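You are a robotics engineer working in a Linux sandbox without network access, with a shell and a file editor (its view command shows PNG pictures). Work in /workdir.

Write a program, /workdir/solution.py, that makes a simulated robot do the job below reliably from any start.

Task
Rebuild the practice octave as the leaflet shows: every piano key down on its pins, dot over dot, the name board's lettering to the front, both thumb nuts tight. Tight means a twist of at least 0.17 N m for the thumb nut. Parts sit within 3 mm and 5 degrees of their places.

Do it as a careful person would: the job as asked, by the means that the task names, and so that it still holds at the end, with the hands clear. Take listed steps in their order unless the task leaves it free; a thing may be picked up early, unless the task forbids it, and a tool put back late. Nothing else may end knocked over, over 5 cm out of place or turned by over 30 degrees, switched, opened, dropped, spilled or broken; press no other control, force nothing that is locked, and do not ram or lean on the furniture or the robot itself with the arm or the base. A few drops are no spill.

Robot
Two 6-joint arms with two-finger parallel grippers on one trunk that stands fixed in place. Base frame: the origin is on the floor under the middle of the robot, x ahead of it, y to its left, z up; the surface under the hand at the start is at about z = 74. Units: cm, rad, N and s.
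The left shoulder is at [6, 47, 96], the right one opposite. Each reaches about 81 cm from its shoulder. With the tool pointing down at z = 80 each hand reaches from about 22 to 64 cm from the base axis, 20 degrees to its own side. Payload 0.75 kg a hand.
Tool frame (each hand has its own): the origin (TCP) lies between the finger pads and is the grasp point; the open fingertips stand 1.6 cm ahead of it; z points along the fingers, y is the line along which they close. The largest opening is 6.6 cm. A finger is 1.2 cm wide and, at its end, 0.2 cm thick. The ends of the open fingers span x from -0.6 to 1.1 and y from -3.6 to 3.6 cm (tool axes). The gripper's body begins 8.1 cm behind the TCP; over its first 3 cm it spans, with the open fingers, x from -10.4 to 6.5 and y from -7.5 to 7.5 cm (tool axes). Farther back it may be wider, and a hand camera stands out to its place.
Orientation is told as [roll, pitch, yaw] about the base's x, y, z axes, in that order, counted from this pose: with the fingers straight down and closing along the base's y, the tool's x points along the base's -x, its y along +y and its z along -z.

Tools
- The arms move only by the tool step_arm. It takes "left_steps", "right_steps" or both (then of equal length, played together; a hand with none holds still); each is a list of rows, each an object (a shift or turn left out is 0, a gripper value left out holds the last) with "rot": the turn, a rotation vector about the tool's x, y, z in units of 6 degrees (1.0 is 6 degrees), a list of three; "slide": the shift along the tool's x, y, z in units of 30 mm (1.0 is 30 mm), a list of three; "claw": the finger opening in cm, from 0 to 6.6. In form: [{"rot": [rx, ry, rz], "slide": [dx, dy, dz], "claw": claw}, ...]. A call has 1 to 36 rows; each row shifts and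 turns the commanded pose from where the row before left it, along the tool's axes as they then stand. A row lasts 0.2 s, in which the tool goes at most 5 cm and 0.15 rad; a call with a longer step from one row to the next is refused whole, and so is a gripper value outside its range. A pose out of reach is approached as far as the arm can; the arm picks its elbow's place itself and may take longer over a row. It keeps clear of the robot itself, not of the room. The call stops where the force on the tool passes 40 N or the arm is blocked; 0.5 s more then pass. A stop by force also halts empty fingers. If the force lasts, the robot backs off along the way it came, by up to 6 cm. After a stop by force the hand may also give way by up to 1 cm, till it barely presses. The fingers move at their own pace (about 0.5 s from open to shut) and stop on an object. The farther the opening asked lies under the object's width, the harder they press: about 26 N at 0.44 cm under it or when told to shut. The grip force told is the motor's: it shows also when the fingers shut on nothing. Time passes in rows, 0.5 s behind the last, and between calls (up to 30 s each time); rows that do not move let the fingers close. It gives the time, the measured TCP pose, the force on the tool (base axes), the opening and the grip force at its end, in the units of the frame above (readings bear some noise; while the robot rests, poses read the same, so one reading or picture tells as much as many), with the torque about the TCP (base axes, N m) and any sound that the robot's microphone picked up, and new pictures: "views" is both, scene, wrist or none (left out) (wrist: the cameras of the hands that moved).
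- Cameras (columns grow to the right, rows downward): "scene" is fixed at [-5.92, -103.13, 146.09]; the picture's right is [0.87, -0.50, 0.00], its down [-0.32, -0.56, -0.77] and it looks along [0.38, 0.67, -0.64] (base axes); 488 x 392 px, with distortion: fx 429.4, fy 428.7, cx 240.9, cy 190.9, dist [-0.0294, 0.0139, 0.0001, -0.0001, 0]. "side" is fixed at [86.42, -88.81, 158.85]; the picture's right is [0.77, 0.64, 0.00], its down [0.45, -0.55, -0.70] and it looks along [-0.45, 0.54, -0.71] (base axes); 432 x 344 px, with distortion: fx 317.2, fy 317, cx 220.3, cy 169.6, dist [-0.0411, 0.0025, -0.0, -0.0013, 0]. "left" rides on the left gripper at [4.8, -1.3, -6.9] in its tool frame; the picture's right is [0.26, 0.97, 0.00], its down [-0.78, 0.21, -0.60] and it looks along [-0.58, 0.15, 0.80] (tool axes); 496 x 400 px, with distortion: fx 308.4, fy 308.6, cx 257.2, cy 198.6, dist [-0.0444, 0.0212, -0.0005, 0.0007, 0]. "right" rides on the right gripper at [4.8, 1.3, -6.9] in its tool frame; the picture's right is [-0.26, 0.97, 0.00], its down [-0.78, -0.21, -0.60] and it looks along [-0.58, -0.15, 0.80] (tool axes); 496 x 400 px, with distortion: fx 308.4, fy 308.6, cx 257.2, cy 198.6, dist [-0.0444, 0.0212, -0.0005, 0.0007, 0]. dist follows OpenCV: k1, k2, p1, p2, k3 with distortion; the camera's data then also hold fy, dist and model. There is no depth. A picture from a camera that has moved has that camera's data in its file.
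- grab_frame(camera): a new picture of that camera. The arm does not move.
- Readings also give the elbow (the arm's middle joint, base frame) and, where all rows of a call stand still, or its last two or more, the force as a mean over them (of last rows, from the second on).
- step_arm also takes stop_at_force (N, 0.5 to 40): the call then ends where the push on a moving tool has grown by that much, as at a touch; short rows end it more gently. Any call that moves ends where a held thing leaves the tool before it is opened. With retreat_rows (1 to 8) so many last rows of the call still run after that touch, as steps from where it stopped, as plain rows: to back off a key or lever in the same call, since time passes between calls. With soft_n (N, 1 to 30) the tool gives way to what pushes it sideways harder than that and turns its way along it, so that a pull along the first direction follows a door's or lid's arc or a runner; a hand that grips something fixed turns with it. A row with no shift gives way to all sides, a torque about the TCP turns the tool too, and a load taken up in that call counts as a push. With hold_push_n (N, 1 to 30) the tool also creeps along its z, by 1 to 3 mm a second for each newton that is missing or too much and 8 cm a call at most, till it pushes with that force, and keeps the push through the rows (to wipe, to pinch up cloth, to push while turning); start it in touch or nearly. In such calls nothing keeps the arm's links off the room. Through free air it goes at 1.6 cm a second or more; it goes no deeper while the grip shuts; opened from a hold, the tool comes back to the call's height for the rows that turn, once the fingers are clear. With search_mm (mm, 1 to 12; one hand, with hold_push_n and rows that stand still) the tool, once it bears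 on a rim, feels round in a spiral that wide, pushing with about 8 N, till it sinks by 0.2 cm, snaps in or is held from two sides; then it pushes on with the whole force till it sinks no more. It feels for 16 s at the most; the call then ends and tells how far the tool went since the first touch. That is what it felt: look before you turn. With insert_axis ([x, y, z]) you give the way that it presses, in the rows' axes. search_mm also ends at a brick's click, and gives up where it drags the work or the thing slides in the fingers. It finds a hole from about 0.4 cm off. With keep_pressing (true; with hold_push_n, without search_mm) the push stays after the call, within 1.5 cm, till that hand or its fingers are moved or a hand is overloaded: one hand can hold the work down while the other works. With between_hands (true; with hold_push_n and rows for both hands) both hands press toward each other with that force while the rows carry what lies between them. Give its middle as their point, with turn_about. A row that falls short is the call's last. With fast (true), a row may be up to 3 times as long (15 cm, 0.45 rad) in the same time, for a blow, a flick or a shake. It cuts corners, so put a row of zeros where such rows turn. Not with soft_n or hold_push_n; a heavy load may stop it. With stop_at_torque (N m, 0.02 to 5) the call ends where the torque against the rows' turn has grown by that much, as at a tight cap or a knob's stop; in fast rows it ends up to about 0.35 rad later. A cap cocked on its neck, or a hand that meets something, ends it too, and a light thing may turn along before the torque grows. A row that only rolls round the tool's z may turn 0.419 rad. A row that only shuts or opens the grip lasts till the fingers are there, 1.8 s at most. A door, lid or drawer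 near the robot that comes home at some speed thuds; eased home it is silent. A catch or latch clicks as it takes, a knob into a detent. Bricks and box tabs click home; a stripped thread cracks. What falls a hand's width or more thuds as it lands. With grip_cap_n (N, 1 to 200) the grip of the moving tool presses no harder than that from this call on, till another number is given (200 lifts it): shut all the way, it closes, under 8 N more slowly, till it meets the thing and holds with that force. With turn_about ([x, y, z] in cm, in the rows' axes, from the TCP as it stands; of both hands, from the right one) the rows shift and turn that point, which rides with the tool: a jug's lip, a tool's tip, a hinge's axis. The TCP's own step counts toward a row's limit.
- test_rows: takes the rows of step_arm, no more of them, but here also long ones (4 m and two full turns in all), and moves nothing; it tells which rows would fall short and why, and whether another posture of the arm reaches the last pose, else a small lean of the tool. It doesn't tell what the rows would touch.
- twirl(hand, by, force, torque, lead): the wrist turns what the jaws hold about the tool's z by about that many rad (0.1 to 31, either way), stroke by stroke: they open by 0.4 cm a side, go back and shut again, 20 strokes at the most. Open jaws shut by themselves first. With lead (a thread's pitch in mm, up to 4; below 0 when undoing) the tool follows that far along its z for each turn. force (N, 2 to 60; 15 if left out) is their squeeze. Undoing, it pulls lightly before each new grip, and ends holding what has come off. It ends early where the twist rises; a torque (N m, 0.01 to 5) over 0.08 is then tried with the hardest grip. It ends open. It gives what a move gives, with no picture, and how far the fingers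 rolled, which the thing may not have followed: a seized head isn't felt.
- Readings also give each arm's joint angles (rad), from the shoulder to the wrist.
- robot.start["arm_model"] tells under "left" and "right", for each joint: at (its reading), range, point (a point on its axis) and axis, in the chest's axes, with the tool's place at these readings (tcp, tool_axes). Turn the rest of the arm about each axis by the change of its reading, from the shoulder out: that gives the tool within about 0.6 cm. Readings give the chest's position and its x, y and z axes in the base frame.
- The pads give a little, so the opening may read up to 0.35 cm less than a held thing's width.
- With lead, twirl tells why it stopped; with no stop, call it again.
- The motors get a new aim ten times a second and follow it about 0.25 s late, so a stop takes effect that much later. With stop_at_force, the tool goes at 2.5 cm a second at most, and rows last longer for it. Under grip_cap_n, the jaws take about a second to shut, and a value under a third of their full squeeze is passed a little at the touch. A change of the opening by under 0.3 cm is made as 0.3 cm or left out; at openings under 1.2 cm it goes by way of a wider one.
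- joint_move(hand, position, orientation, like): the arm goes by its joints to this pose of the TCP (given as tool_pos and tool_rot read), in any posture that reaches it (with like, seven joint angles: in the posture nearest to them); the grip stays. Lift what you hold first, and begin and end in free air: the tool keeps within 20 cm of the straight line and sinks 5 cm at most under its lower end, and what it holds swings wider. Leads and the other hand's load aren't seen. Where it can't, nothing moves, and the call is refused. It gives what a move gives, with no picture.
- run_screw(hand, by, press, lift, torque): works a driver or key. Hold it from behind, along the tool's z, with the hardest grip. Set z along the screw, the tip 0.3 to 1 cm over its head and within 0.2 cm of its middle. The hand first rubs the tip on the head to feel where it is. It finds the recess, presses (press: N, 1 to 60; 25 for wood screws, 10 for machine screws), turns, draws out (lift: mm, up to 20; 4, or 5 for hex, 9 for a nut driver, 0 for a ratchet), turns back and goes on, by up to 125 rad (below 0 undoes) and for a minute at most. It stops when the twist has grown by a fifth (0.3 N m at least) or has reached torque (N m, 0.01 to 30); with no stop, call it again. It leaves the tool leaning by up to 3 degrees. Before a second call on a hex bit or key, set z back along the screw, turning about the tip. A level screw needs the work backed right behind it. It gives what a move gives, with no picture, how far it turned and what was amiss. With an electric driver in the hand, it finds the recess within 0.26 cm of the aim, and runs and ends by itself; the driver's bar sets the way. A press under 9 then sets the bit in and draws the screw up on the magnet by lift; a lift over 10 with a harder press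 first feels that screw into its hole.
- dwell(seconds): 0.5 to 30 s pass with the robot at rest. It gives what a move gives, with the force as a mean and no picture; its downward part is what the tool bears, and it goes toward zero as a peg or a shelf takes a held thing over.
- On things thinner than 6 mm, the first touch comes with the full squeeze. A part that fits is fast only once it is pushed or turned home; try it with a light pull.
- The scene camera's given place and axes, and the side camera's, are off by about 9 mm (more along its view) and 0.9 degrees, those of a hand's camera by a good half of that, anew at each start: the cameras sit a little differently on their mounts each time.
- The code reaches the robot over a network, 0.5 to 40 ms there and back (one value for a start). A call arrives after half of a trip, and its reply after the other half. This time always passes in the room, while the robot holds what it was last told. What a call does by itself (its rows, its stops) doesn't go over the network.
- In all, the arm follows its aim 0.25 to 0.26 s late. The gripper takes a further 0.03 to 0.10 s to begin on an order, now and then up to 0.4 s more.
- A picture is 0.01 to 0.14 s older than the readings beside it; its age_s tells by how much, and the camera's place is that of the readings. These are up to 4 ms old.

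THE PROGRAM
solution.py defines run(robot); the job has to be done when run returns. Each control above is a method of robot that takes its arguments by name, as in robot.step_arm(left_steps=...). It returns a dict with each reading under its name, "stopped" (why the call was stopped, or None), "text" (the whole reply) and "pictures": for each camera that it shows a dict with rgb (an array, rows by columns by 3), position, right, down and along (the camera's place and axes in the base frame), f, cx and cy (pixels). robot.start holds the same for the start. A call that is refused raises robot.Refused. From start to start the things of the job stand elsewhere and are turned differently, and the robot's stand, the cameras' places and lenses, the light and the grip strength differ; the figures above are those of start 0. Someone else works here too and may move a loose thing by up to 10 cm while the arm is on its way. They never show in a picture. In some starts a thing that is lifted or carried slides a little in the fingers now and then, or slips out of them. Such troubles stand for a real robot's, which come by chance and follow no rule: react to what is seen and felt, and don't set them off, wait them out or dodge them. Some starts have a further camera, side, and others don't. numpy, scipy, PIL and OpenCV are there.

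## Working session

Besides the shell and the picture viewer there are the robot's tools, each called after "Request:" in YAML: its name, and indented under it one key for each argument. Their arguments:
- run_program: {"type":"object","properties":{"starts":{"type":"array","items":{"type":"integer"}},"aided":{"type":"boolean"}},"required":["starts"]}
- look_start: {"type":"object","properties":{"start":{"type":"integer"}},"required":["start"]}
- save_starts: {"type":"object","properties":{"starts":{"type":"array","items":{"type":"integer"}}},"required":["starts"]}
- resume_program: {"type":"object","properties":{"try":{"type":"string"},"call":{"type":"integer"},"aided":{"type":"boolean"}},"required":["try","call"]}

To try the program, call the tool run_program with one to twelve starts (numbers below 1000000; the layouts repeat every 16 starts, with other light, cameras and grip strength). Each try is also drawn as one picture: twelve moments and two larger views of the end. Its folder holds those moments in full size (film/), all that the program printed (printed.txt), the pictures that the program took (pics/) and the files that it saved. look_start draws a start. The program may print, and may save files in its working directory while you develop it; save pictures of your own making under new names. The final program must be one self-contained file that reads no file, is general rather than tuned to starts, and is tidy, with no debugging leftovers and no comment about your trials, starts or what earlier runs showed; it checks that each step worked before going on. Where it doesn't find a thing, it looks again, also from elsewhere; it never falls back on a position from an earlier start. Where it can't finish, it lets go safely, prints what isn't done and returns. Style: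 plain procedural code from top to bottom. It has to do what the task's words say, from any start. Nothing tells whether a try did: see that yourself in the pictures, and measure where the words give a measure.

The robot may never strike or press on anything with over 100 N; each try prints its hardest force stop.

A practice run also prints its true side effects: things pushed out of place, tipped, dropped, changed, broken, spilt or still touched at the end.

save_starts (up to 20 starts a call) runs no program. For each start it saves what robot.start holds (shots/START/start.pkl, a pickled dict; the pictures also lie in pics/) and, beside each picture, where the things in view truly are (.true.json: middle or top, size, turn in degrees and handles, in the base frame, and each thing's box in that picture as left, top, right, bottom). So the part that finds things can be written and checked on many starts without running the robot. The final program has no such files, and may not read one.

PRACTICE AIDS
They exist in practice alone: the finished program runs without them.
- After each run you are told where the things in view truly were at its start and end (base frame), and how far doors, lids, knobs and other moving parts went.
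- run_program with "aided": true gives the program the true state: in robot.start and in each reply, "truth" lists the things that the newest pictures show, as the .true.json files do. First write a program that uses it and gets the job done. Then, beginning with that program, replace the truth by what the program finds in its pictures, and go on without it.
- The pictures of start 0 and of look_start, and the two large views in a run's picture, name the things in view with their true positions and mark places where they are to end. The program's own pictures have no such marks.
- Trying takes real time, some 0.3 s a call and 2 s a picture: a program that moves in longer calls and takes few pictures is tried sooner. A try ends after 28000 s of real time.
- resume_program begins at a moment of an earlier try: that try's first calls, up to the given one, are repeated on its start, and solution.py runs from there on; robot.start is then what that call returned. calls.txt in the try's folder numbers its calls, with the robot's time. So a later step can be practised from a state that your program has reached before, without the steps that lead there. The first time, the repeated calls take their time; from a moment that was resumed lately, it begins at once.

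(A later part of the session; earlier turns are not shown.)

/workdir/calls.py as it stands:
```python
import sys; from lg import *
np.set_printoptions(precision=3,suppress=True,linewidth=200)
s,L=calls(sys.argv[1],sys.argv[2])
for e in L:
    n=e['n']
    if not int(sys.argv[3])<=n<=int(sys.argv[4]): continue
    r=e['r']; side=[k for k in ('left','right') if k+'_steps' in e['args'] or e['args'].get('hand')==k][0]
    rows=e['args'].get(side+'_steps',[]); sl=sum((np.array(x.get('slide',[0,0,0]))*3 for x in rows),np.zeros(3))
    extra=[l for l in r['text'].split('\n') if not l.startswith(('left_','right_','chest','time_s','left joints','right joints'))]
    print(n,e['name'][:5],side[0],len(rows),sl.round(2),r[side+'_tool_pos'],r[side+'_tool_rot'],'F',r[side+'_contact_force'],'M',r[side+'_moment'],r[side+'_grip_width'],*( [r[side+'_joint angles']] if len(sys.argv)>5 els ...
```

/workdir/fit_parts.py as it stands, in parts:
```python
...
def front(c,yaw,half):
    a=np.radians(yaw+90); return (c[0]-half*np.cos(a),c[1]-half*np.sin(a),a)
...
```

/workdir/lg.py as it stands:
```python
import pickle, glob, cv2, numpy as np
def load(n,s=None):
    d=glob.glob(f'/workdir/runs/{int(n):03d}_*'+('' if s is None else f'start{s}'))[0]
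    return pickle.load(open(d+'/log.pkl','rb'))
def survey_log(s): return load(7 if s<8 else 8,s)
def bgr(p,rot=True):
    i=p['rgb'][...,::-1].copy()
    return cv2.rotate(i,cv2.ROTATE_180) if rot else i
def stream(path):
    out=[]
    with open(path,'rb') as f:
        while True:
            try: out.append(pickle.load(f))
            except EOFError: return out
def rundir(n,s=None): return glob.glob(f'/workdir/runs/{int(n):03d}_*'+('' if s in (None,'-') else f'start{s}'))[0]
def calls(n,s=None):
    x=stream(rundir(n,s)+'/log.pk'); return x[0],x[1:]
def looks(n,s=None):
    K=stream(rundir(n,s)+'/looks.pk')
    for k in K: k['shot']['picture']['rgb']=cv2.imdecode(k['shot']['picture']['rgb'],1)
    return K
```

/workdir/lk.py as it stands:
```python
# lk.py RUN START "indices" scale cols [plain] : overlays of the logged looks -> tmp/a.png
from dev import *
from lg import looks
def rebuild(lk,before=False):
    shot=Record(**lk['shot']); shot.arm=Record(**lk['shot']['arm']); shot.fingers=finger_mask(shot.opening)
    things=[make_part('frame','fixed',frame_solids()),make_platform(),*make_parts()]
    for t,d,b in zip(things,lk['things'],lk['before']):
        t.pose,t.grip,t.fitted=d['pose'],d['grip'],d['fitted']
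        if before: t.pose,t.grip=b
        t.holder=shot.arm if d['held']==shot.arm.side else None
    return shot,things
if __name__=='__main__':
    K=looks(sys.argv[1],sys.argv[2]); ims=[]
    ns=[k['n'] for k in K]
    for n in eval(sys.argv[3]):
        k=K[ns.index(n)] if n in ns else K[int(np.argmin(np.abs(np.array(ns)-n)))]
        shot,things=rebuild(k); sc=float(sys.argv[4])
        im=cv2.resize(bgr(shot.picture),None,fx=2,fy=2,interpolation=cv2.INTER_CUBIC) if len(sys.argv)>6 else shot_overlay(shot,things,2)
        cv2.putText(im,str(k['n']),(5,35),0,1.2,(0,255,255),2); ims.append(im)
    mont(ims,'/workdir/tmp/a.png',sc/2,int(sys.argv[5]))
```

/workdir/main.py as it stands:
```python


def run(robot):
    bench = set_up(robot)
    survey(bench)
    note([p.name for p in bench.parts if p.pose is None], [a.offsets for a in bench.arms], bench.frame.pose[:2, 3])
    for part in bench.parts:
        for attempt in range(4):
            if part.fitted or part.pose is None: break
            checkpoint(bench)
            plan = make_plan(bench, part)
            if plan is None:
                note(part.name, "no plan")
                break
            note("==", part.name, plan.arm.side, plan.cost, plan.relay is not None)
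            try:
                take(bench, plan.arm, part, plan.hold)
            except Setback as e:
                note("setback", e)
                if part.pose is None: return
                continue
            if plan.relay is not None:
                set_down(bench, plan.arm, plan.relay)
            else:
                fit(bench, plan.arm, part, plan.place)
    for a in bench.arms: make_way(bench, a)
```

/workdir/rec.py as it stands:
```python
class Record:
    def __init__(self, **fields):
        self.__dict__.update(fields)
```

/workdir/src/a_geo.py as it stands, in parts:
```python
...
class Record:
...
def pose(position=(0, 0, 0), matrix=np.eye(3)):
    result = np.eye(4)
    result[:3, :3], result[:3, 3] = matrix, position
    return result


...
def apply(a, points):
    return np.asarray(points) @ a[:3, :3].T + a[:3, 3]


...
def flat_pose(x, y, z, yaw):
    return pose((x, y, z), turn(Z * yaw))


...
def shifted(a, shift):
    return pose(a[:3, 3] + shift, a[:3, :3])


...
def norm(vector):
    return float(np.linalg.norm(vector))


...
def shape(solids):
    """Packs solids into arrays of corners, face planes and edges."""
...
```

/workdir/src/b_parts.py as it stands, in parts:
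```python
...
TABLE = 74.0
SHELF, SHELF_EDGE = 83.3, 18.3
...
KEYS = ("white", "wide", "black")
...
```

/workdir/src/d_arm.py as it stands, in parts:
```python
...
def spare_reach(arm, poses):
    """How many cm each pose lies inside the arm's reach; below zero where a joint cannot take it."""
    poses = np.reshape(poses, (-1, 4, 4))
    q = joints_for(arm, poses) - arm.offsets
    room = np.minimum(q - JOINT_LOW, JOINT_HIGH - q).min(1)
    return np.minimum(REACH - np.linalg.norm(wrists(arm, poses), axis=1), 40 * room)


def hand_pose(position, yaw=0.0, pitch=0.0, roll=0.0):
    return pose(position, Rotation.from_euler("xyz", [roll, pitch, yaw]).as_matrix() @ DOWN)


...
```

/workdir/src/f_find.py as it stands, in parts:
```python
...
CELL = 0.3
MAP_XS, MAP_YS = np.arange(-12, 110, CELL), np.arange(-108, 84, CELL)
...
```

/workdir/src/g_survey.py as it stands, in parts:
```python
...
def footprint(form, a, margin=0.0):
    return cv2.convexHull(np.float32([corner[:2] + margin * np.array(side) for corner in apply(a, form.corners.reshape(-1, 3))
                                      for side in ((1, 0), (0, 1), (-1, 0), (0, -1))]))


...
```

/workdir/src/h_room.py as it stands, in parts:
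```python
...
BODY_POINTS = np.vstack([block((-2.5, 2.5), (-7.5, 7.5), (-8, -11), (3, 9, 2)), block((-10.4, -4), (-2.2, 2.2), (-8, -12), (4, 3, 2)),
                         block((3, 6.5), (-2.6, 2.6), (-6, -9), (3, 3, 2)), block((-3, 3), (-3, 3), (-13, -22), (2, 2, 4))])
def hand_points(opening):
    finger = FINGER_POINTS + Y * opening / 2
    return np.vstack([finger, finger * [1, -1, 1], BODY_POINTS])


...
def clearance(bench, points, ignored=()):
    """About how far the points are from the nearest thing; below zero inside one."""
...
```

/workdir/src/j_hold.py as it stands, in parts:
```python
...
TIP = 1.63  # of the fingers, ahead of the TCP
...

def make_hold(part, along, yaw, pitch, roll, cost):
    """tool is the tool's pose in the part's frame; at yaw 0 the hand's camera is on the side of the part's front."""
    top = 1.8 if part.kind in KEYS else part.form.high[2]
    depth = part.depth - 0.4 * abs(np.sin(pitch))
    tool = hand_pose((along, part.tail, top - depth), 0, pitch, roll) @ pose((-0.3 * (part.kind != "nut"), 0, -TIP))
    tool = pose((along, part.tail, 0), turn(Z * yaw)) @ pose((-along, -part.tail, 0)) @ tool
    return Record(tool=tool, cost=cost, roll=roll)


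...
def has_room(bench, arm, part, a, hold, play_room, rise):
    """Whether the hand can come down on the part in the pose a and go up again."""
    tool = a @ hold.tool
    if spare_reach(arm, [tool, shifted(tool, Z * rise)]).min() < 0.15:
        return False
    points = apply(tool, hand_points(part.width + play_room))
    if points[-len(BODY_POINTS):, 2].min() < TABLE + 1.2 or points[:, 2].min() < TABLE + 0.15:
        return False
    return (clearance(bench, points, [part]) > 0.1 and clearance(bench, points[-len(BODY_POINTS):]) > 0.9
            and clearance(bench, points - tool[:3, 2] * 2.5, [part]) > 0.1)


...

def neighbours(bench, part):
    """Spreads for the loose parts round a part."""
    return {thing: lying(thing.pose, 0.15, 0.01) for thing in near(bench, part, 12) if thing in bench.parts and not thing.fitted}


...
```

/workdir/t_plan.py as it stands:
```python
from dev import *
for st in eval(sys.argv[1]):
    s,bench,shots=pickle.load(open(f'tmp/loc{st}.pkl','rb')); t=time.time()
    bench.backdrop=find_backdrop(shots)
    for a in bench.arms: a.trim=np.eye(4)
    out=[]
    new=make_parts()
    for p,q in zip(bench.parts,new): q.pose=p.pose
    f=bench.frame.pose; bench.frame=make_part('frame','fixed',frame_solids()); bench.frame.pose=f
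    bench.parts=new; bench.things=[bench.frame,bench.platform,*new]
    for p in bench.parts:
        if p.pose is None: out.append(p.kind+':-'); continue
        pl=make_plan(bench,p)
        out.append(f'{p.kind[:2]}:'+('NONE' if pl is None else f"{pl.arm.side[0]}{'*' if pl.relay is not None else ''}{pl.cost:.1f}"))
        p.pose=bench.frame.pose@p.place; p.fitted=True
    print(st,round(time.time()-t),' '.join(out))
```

Request:
resume_program:
  try: "013_start11"
  call: 479
  aided: true

```text
start 11: the program ran to its end; ended at 849 s after 17 calls; force stops 0; side effects: octave board is still touched; picture: runs/014_start11/film.png
truly, at the start (base frame, cm): red dot piano key middle [39.0, -41.7, 74.9], turned -89.0 degrees; orange dot piano key middle [37.8, 13.5, 74.9], turned -92.0 degrees; yellow dot piano key middle [36.2, -52.4, 74.9], turned -94.0 degrees; green dot piano key middle [38.5, -3.2, 74.9], turned -96.0 degrees; teal dot piano key middle [42.7, 21.4, 74.9], turned 87.0 degrees; blue dot piano key middle [36.3, -64.4, 74.9], turned -96.0 degrees; purple dot piano key middle [35.3, 6.7, 74.9], turned -90.0 degrees; pink dot piano key middle [39.3, -46.1, 74.9], turned -91.0 degrees; black piano key middle [39.4, 17.2, 75.5], turned -90.0 degrees; black piano key middle [37.4, 3.1, 75.5], turned -90.0 degrees; black piano key middle [49.2, -36.2, 75.5], turned -92.0 degrees; black piano key middle [33.4, -58.3, 75.5], turned -97.0 degrees; black piano key middle [38.0, 27.8, 75.5], turned -90.0 degrees; cheek block middle [58.3, -8.3, 76.2], turned -171.0 degrees; cheek block middle [62.4, -30.8, 76.2], turned -100.0 degrees; front strip middle [42.3, 33.9, 75.1], turned -174.0 degrees
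truly, at the end (base frame, cm): red dot piano key middle [39.6, -11.7, 77.8], turned -90.0 degrees; orange dot piano key middle [39.5, -14.1, 77.8], turned -90.0 degrees; yellow dot piano key middle [39.6, -16.5, 77.8], turned -90.0 degrees; green dot piano key middle [39.6, -18.8, 77.8], turned -90.0 degrees; teal dot piano key middle [39.6, -21.2, 77.8], turned -90.0 degrees; blue dot piano key middle [39.5, -23.5, 77.8], turned -90.0 degrees; purple dot piano key middle [39.6, -25.9, 77.8], turned -90.0 degrees; pink dot piano key middle [39.6, -28.2, 77.8], turned -90.0 degrees; black piano key middle [42.0, -19.6, 78.4], turned -90.0 degrees; black piano key middle [41.9, -22.3, 78.4], turned -90.0 degrees; black piano key middle [42.0, -25.1, 78.4], turned -90.0 degrees; black piano key middle [42.0, -12.7, 78.4], turned -90.0 degrees; black piano key middle [41.9, -15.6, 78.4], turned -90.0 degrees; cheek block middle [32.5, -9.3, 77.9], turned -90.0 degrees; cheek block middle [32.6, -30.7, 77.9], turned -90.0 degrees; front strip middle [25.8, -20.1, 76.8], turned -90.0 degrees
```

```bash
cd /workdir; cat runs/014_start11/notes.txt | cut -c1-250; python calls.py 14 11 490 500
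```

```text
[479 t=0] [] [array([-0.01 , -0.003,  0.001,  0.035,  0.018,  0.039]), array([ 0.017, -0.004,  0.005, -0.029,  0.04 ,  0.088])] [ 26.109 -19.945]
[479 t=0] checkpoint
[479 t=0] == name board left 1.5 True
[481 t=817] sight name board left 0.71 0.61 155.0 [ 0.118  0.192 -0.    -0.    -0.     0.001] [ 0.029  0.036 -0.108 -0.     0.001  0.001]
[483 t=820] sight name board left 0.41 0.38 201.0 [ 0.113  0.039  0.    -0.     0.     0.004] [ 0.017 -0.001  0.002 -0.    -0.001 -0.001]
[485 t=822] gripped 0.88 [-0.069  0.183  0.073  0.003  0.004  0.   ]
[487 t=825] inspect 0.6 0.0 146.0 0.0 0.0 [-0.     0.014 -0.034 -0.005  0.003 -0.001] [0. 0. 0. 0. 0. 0.]
[489 t=834] inspect 0.5 0.0 80.0 0.51 58.0 [-0.     0.017 -0.022  0.003  0.004 -0.   ] [-0.095 -0.02  -0.113  0.003  0.     0.002]
[491 t=837] set down [ 0.019 -0.028 -0.033 -0.001 -0.002 -0.001] -0.4
[493 t=839] checkpoint
[493 t=839] == name board right 0.0 False
[496 t=849] sight name board right 0.0 0.0 0.0 [ 0.105  0.087  0.     0.     0.    -0.   ] [-0.157  0.028 -0.034 -0.002 -0.002  0.001]
[496 t=849] setback the part is not where it was
[496 t=849] cpu 2.23
490 step_ l 4 [-0.29 -0.08  2.41] [13.21, -1.78, 87.37] [0.042, 0.101, -1.505] F [0.7, -2.9, -0.9] M [0.13, 0.06, 0.0] 0.88
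491 step_ l 4 [-0.02 -0.02  0.66] [13.25, -1.77, 86.76] [0.046, 0.096, -1.504] F [1.7, -7.8, -0.4] M [0.25, 0.01, 0.0] 0.88
492 step_ l 1 [0. 0. 0.] [13.25, -1.79, 86.81] [0.046, 0.096, -1.504] F [1.0, -10.1, 1.1] M [0.25, 0.01, 0.02] 2.08
493 step_ l 6 [-0.3   0.17 -5.05] [13.22, -2.47, 92.03] [0.049, 0.093, -1.501] F [-0.4, 3.6, -2.6] M [-0.26, 0.0, -0.02] 2.08
494 step_ l 19 [28.   46.2  -3.27] [30.85, 52.39, 99.01] [0.042, -0.033, -0.136] F [-1.1, -0.3, -3.1] M [0.05, -0.24, -0.03] 2.08
495 step_ r 19 [37.03 30.93  3.33] [13.46, -0.07, 93.77] [0.037, 0.009, -1.511] F [-0.9, -2.0, -2.3] M [0.1, -0.07, 0.0] 6.6
496 step_ r 1 [0. 0. 0.] [13.47, -0.07, 93.78] [0.037, 0.009, -1.511] F [-1.0, -2.0, -1.4] M [0.08, -0.06, -0.01] 6.6
```

```bash
cd /workdir && python lk.py 14 11 "[481,487,489,496]" 0.8 4; python - <<'E'
import cv2,glob,numpy as np
f=sorted(glob.glob('/workdir/runs/014_start11/film/*')); print(f)
a=cv2.imread('/workdir/tmp/a.png'); ims=[cv2.resize(cv2.imread(x),(a.shape[1]//4,a.shape[0])) for x in f if x.endswith(('png','jpg'))][-8:]
cv2.imwrite('/workdir/tmp/a.png',np.vstack([a[:,:ims[0].shape[1]*4],np.hstack(ims[:4]),np.hstack(ims[4:])]))
E
```

```text
['/workdir/runs/014_start11/film/00_0s.png', '/workdir/runs/014_start11/film/01_40s.png', '/workdir/runs/014_start11/film/02_65s.png', '/workdir/runs/014_start11/film/03_115s.png', '/workdir/runs/014_start11/film/04_166s.png', '/workdir/runs/014_start11/film/05_209s.png', '/workdir/runs/014_start11/film/06_287s.png', '/workdir/runs/014_start11/film/07_354s.png', '/workdir/runs/014_start11/film/08_487s.png', '/workdir/runs/014_start11/film/09_670s.png', '/workdir/runs/014_start11/film/10_743s.png', '/workdir/runs/014_start11/film/11_849s.png']
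```

View /workdir/tmp/a.png

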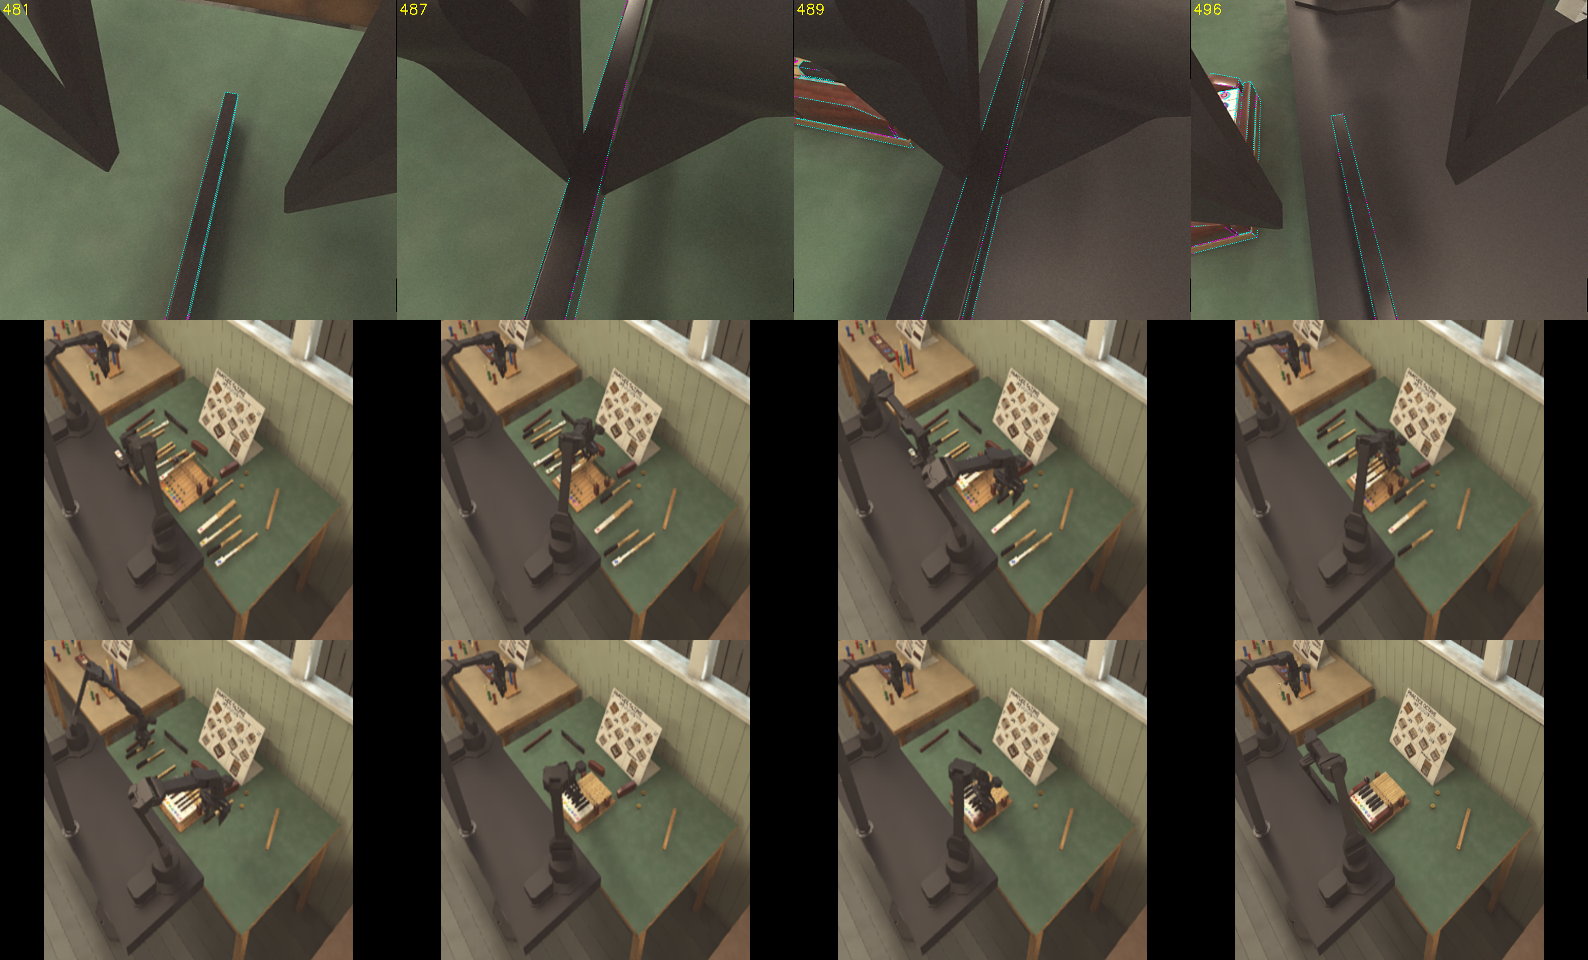

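```bash
cd /workdir && python - <<'E'
p='src/j_hold.py'; s=open(p).read()
a=s.index('def make_hold('); b=s.index('def neighbours(')
s=s[:a]+'''def make_hold(part, along, yaw, pitch, roll):
    """tool is the tool's pose in the part's frame; at yaw 0 the hand's camera is on the side of the part's front."""
    top = 1.8 if part.kind in KEYS else part.form.high[2]
    depth = part.depth - 0.4 * abs(np.sin(pitch))
    tool = hand_pose((0, 0, top - depth), 0, pitch, roll) @ pose((-0.3 * (part.kind != "nut"), 0, -TIP))
    suits = along in part.grips and roll == 0 and not (part.kind in KEYS and yaw) and not (part.kind == "nut" and abs(pitch) > 0.1)
    return Record(tool=flat_pose(along, part.tail, 0, yaw) @ tool, pitch=pitch, roll=roll, suits=suits,
                  cost=0.3 * (along != part.grips[0]) + 2 * abs(pitch) + 8 * abs(roll))


def holds(part):
    """The ways to hold a part, the best first; some suit its fitting too."""
    yaws = np.arange(12) * np.pi / 6 if part.kind == "nut" else (0, np.pi)
    pitches = (0, -0.1, 0.15, -0.2, 0.3, -0.3, -0.45, 0.45, -0.6, -0.75, -0.9)
    rolls = (0, 0.15, -0.15, 0.3, -0.3, 0.45, -0.45, 0.6, -0.6)
    found = itertools.product(part.grips + part.spare_grips, yaws, pitches, rolls[:1 if part.kind == "nut" else None])
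    return sorted((make_hold(part, *way) for way in found), key=lambda hold: hold.cost)


def has_room(bench, arm, part, a, hold, play_room, rise):
    """Whether the hand can come down on the part in the pose a and go up again."""
    tool = a @ hold.tool
    if spare_reach(arm, [tool, shifted(tool, Z * rise)]).min() < 0.15:
        return False
    points = apply(tool, hand_points(part.width + play_room))
    if points[-len(BODY_POINTS):, 2].min() < TABLE + 1.2 or points[:, 2].min() < TABLE + 0.15:
        return False
    return (clearance(bench, points, [part]) > 0.1 and clearance(bench, points[-len(BODY_POINTS):], [part]) > 0.9
            and clearance(bench, points - tool[:3, 2] * 2.5, [part]) > 0.1)


def places_for(bench, part):
    turns = {"strip": (0, np.pi), "rail": (0, np.pi), "nut": np.arange(12) * np.pi / 6}.get(part.kind, (0,))
    return [bench.frame.pose @ part.place @ flat_pose(0, 0, 0, yaw) for yaw in turns]


def free_spots(bench, part):
    """Poses on the table and on the shelf where the part could be set down, and what each costs."""
    taken_cells = np.ones((len(MAP_XS), len(MAP_YS)), np.uint8)
    for thing in bench.things:
        if thing.pose is not None and thing is not part and thing.holder is None:
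            cells = (footprint(thing.form, thing.pose)[:, 0] - (MAP_XS[0], MAP_YS[0])) / CELL
            cv2.fillConvexPoly(taken_cells, cells[:, ::-1].astype(np.int32), 0)
    room = np.minimum(cv2.distanceTransform(taken_cells, cv2.DIST_L2, 5) * CELL, bench.backdrop)
    yaws = np.arange(12) * np.pi / 6
    spots = np.array([flat_pose(x, y, TABLE, yaw) for x in range(24, 54, 3) for y in range(-60, 42, 3) for yaw in yaws])
    spine = spots[:, None, :2, 3] + spots[:, None, :2, 0] * np.linspace(part.form.low[0], part.form.high[0], 11)[:, None]
    cells = ((spine - (MAP_XS[0], MAP_YS[0])) / CELL).astype(int)
    least = room[cells[..., 0], cells[..., 1]].min(1)
    shelf = [flat_pose(SHELF_EDGE - 5 - abs(np.cos(yaw)) * part.form.high[0], 0, SHELF, yaw) for yaw in yaws[[2, 3, 4, 8, 9, 10]]]
    shelf_cost = 0.3 if part.kind in KEYS else 4.0
    return np.vstack([spots[least > 3.5], shelf]), np.r_[1.2 / least[least > 3.5].clip(0, 8), [shelf_cost] * len(shelf)]


def relay_plan(bench, part, picks, fits):
    """The cheapest way to set the part down so that it can be taken anew for its fitting."""
    spots, costs = free_spots(bench, part)
    distances = [np.linalg.norm(spots[:, :2, 3] - a[:2, 3], axis=1) for a in (part.pose, fits[0].place)]
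    costs = costs + 0.005 * sum(distances) + 0.05 * (1 - spots[:, :2, 0] @ part.pose[:2, 0])
    reached = {way: spare_reach(way.arm, shifted_all(spots @ way.hold.tool, Z * 3)) > 1.0 for way in picks + fits}
    options = [(pick.hold.cost + fit.cost + costs[n], n, pick, fit) for pick in picks for fit in fits
               for n in np.flatnonzero(reached[pick] & reached[fit])]
    tested = {}
    for cost, n, pick, fit in sorted(options, key=lambda option: option[0]):
        for way in (pick, fit):
            if (way, n) not in tested:
                tested[way, n] = has_room(bench, way.arm, part, spots[n], way.hold, 1.2, 3)
        if tested[pick, n] and tested[fit, n]:
            return Record(arm=pick.arm, hold=pick.hold, cost=cost + 1.0, place=None, relay=spots[n])
    return None


def make_plan(bench, part):
    """The cheapest arm and hold to take the part with, and where to bring it: to its place or first to a relay."""
    ways, lowest = holds(part), Z * (part.entry if part.kind == "strip" else part.drop)
    fits = [Record(arm=arm, hold=hold, cost=hold.cost + abs(hold.pitch), place=place, relay=None)
            for hold in ways if hold.suits for arm in bench.arms for place in places_for(bench, part)[:2 - (part.kind == "nut")]
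            if has_room(bench, arm, part, shifted(place, lowest), hold, 0.4, part.entry)]
    for play_room in (0.9, 0.45):
        def can_take(arm, hold):
            return has_room(bench, arm, part, part.pose, hold, play_room, 2)

        direct = next((fit for fit in fits if can_take(fit.arm, fit.hold)), None)
        if not fits or (direct and direct.cost < 1.3):
            return direct
        picks = [Record(arm=arm, hold=hold) for arm in bench.arms
                 for hold in itertools.islice((hold for hold in ways if can_take(arm, hold)), 5)]
        plans = [plan for plan in (direct, relay_plan(bench, part, picks, fits[:10])) if plan]
        if plans:
            return min(plans, key=lambda plan: plan.cost)
    return None


'''+s[b:]
open(p,'w').write(s)
p='src/a_geo.py'; s=open(p).read()
s=s.replace('''    return pose(a[:3, 3] + shift, a[:3, :3])
''','''    return a + pose(shift) - np.eye(4)
''')
open(p,'w').write(s)
p='src/j_hold.py'; s=open(p).read()
s=s.replace("shifted_all(","shifted(")
open(p,'w').write(s)
s=open('t_plan.py').read()
s=s.replace("        pl=make_plan(bench,p)\n","        if p.kind=='name' and p.pose[1,0]<0: p.pose=p.pose@flat_pose(0,0,0,np.pi)\n        pl=make_plan(bench,p)\n")
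s=s.replace("'*' if pl.relay is not None else ''","'' if pl.relay is None else '^' if pl.relay[2,3]>80 else '*'")
open('t_plan.py','w').write(s)
E
cat > tp.sh <<'E'
OMP_NUM_THREADS=1 python t_plan.py "range(8)" > tmp/p1.txt & OMP_NUM_THREADS=1 python t_plan.py "range(8,16)" > tmp/p2.txt; wait; cat tmp/p1.txt tmp/p2.txt
E
bash tp.sh
```

```text
0 3 wh:r0.0 wh:l*1.5 wh:r0.0 wh:r0.0 wh:l*1.6 wh:r0.0 wh:r0.0 wi:r0.0 bl:r0.0 bl:l*1.4 bl:l*1.5 bl:r0.9 bl:r0.0 ch:r0.0 ch:r0.0 st:NONE na:l*2.3 ra:r0.0 nu:r0.0 nu:r0.0
1 4 wh:r0.0 wh:l^1.6 wh:r0.0 wh:r^2.5 wh:l^1.7 wh:r0.0 wh:l*1.6 wi:r0.0 bl:l*1.7 bl:l*1.6 bl:r1.4 bl:r0.0 bl:r0.0 ch:NONE ch:r0.0 st:l0.9 na:l*1.5 ra:NONE nu:r0.0 nu:r0.0
2 4 wh:r0.0 wh:l^1.6 wh:r0.0 wh:r0.3 wh:l^1.7 wh:r0.0 wh:l*1.6 wi:r0.0 bl:l*1.7 bl:r1.4 bl:l*1.5 bl:r0.0 bl:r0.0 ch:r*2.6 ch:l*3.0 st:l*3.9 na:l*1.4 ra:r0.0 nu:r0.0 nu:r0.0
3 4 wh:r0.0 wh:l^1.7 wh:r0.0 wh:r0.9 wh:l^1.7 wh:r0.0 wh:l^1.6 wi:r0.0 bl:l^1.7 bl:l*1.6 bl:l*1.4 bl:r0.9 bl:r0.0 ch:r0.0 ch:r1.8 st:l2.2 na:l*2.1 ra:r0.0 nu:r*1.8 nu:r0.0
4 4 wh:r0.9 wh:l0.3 wh:r0.0 wh:l1.4 wh:l^1.7 wh:r0.0 wh:l^1.6 wi:r0.0 bl:l0.0 bl:r0.3 bl:l^1.8 bl:l^1.7 bl:r0.3 ch:l*2.9 ch:r1.4 st:l0.0 na:l*5.5 ra:r0.0 nu:r^5.5 nu:r*2.2
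5 4 wh:r0.0 wh:l^1.6 wh:r0.0 wh:r0.9 wh:l^1.7 wh:r0.0 wh:l^1.7 wi:r0.0 bl:l^1.7 bl:l*1.6 bl:l*1.4 bl:r0.4 bl:r0.0 ch:r1.4 ch:r*5.5 st:l0.9 na:l*5.1 ra:r0.0 nu:r*2.9 nu:r0.3
6 3 wh:r0.0 wh:l^1.6 wh:r0.0 wh:r0.0 wh:l^1.7 wh:r0.0 wh:l^1.7 wi:r0.0 bl:l^1.7 bl:l^1.7 bl:r0.9 bl:r*2.5 bl:r0.0 ch:r0.3 ch:r*4.1 st:l0.9 na:l2.2 ra:r0.0 nu:r0.0 nu:r0.0
7 4 wh:r0.0 wh:l^1.6 wh:r0.0 wh:r0.3 wh:l^1.7 wh:r0.0 wh:l^1.6 wi:r0.0 bl:l^1.7 bl:l*1.4 bl:l*1.5 bl:r1.8 bl:r0.0 ch:r1.8 ch:r*2.9 st:l0.9 na:l*2.7 ra:r0.0 nu:r0.3 nu:r0.0
8 3 wh:r0.0 wh:l^1.6 wh:r0.0 wh:r0.3 wh:l*1.7 wh:r0.0 wh:l*1.6 wi:r0.0 bl:l*1.5 bl:l*1.6 bl:l*1.4 bl:r0.0 bl:r0.0 ch:r*4.9 ch:r0.3 st:l0.9 na:l*2.1 ra:r0.3 nu:r0.0 nu:r0.3
9 4 wh:r0.0 wh:l^1.6 wh:r0.0 wh:r0.9 wh:l^1.7 wh:r0.0 wh:l^1.6 wi:r0.0 bl:l^1.7 bl:l^1.7 bl:r1.4 bl:r1.8 bl:r0.0 ch:r0.3 ch:r2.5 st:l0.9 na:l*3.3 ra:r0.0 nu:r*2.3 nu:r0.0
10 4 wh:r0.0 wh:l^1.6 wh:r0.0 wh:r0.0 wh:l^1.7 wh:r0.0 wh:l^1.6 wi:r0.0 bl:l^1.8 bl:r0.9 bl:l*1.5 bl:r0.0 bl:r0.0 ch:l*2.9 ch:l*3.3 st:l0.9 na:l*2.1 ra:r0.0 nu:r0.0 nu:r*1.6
11 3 wh:r0.0 wh:l^1.6 wh:r0.0 wh:r0.0 wh:l*1.5 wh:r0.0 wh:r1.4 wi:r0.0 bl:r0.0 bl:l*1.4 bl:r0.3 bl:l*1.4 bl:r0.0 ch:r2.1 ch:r0.0 st:l*1.4 na:l*1.6 ra:r0.4 nu:r0.0 nu:r*1.7
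12 3 wh:r0.6 white:- wh:r0.0 wh:l0.3 white:- wh:r0.0 wh:l^1.6 wi:r0.0 bl:l0.0 bl:l0.0 bl:l^1.7 bl:r0.4 bl:r0.0 ch:l2.1 ch:r1.8 st:l0.0 na:l0.0 ra:r0.0 nu:r^5.6 nu:r0.0
13 4 wh:r1.8 wh:l0.9 wh:r0.6 wh:l1.8 wh:l*1.6 wh:r0.0 wh:l*1.5 wi:r0.0 bl:r^2.3 bl:r0.6 bl:l*1.5 bl:l*1.6 bl:l*1.6 ch:r*2.9 ch:l*5.6 st:l0.0 na:l1.8 ra:NONE nu:NONE nu:r0.3
14 4 wh:r0.0 wh:l^1.7 wh:r0.0 wh:r0.0 wh:l^1.7 wh:r0.0 wh:l^1.7 wi:r0.0 bl:l*1.6 bl:l*1.4 bl:l*1.5 bl:r0.0 bl:r0.6 ch:r2.1 ch:r*6.8 st:l*5.4 na:l*3.9 ra:r0.0 nu:r0.0 nu:r0.3
15 3 wh:r0.0 wh:l^1.6 wh:r0.0 wh:r0.0 wh:l^1.7 wh:r0.0 wh:l^1.6 wi:r0.0 bl:l1.4 bl:r0.0 bl:r0.9 bl:l*1.4 bl:r0.0 ch:r0.0 ch:r0.0 st:NONE na:l1.4 ra:r0.0 nu:r0.0 nu:r0.0
```

```bash
cd /workdir; ls; wc -l src/*.py main.py shim.py; cat build.sh
```

```text
__pycache__
build.sh
bundle.py
calls.py
dev.py
ex_cal.py
ex_lib.py
fit_finger.py
fit_frame.py
fit_frame2.py
fit_frame3.py
fit_kin.py
fit_kin2.py
fit_parts.py
fit_parts2.py
fit_sag.py
fit_sag2.py
fit_sag3.py
fit_sag4.py
fit_sag5.py
fit_sag6.py
lg.py
lk.py
main.py
models_dev.py
ortho.py
pics
rec.py
runs
shim.py
shots
show.py
solution.py
src
start0
sysid.py
sysid2.py
t_col.py
t_col2.py
t_dbg.py
t_find.py
t_letter.py
t_loc.py
t_mount.py
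t_parts.py
t_plan.py
t_search.py
t_view.py
t_z.py
t_zoom.py
tmp
tp.sh
  130 src/a_geo.py
   18 src/b_fing.py
  128 src/b_parts.py
  138 src/c_vis.py
  169 src/d_arm.py
  124 src/e_fit.py
  117 src/f_find.py
  155 src/g_survey.py
  153 src/h_room.py
   62 src/i_start.py
  173 src/j_hold.py
   62 src/k_fit.py
   26 main.py
   67 shim.py
 1522 total
#!/bin/bash
# build.sh [main file] [resume state]: dev build with logging shim
cd /workdir; (cat src/*.py $1; echo "RESUME = '${2:+/workdir/$2}'"; cat shim.py) > solution.py; python -m py_compile solution.py
```

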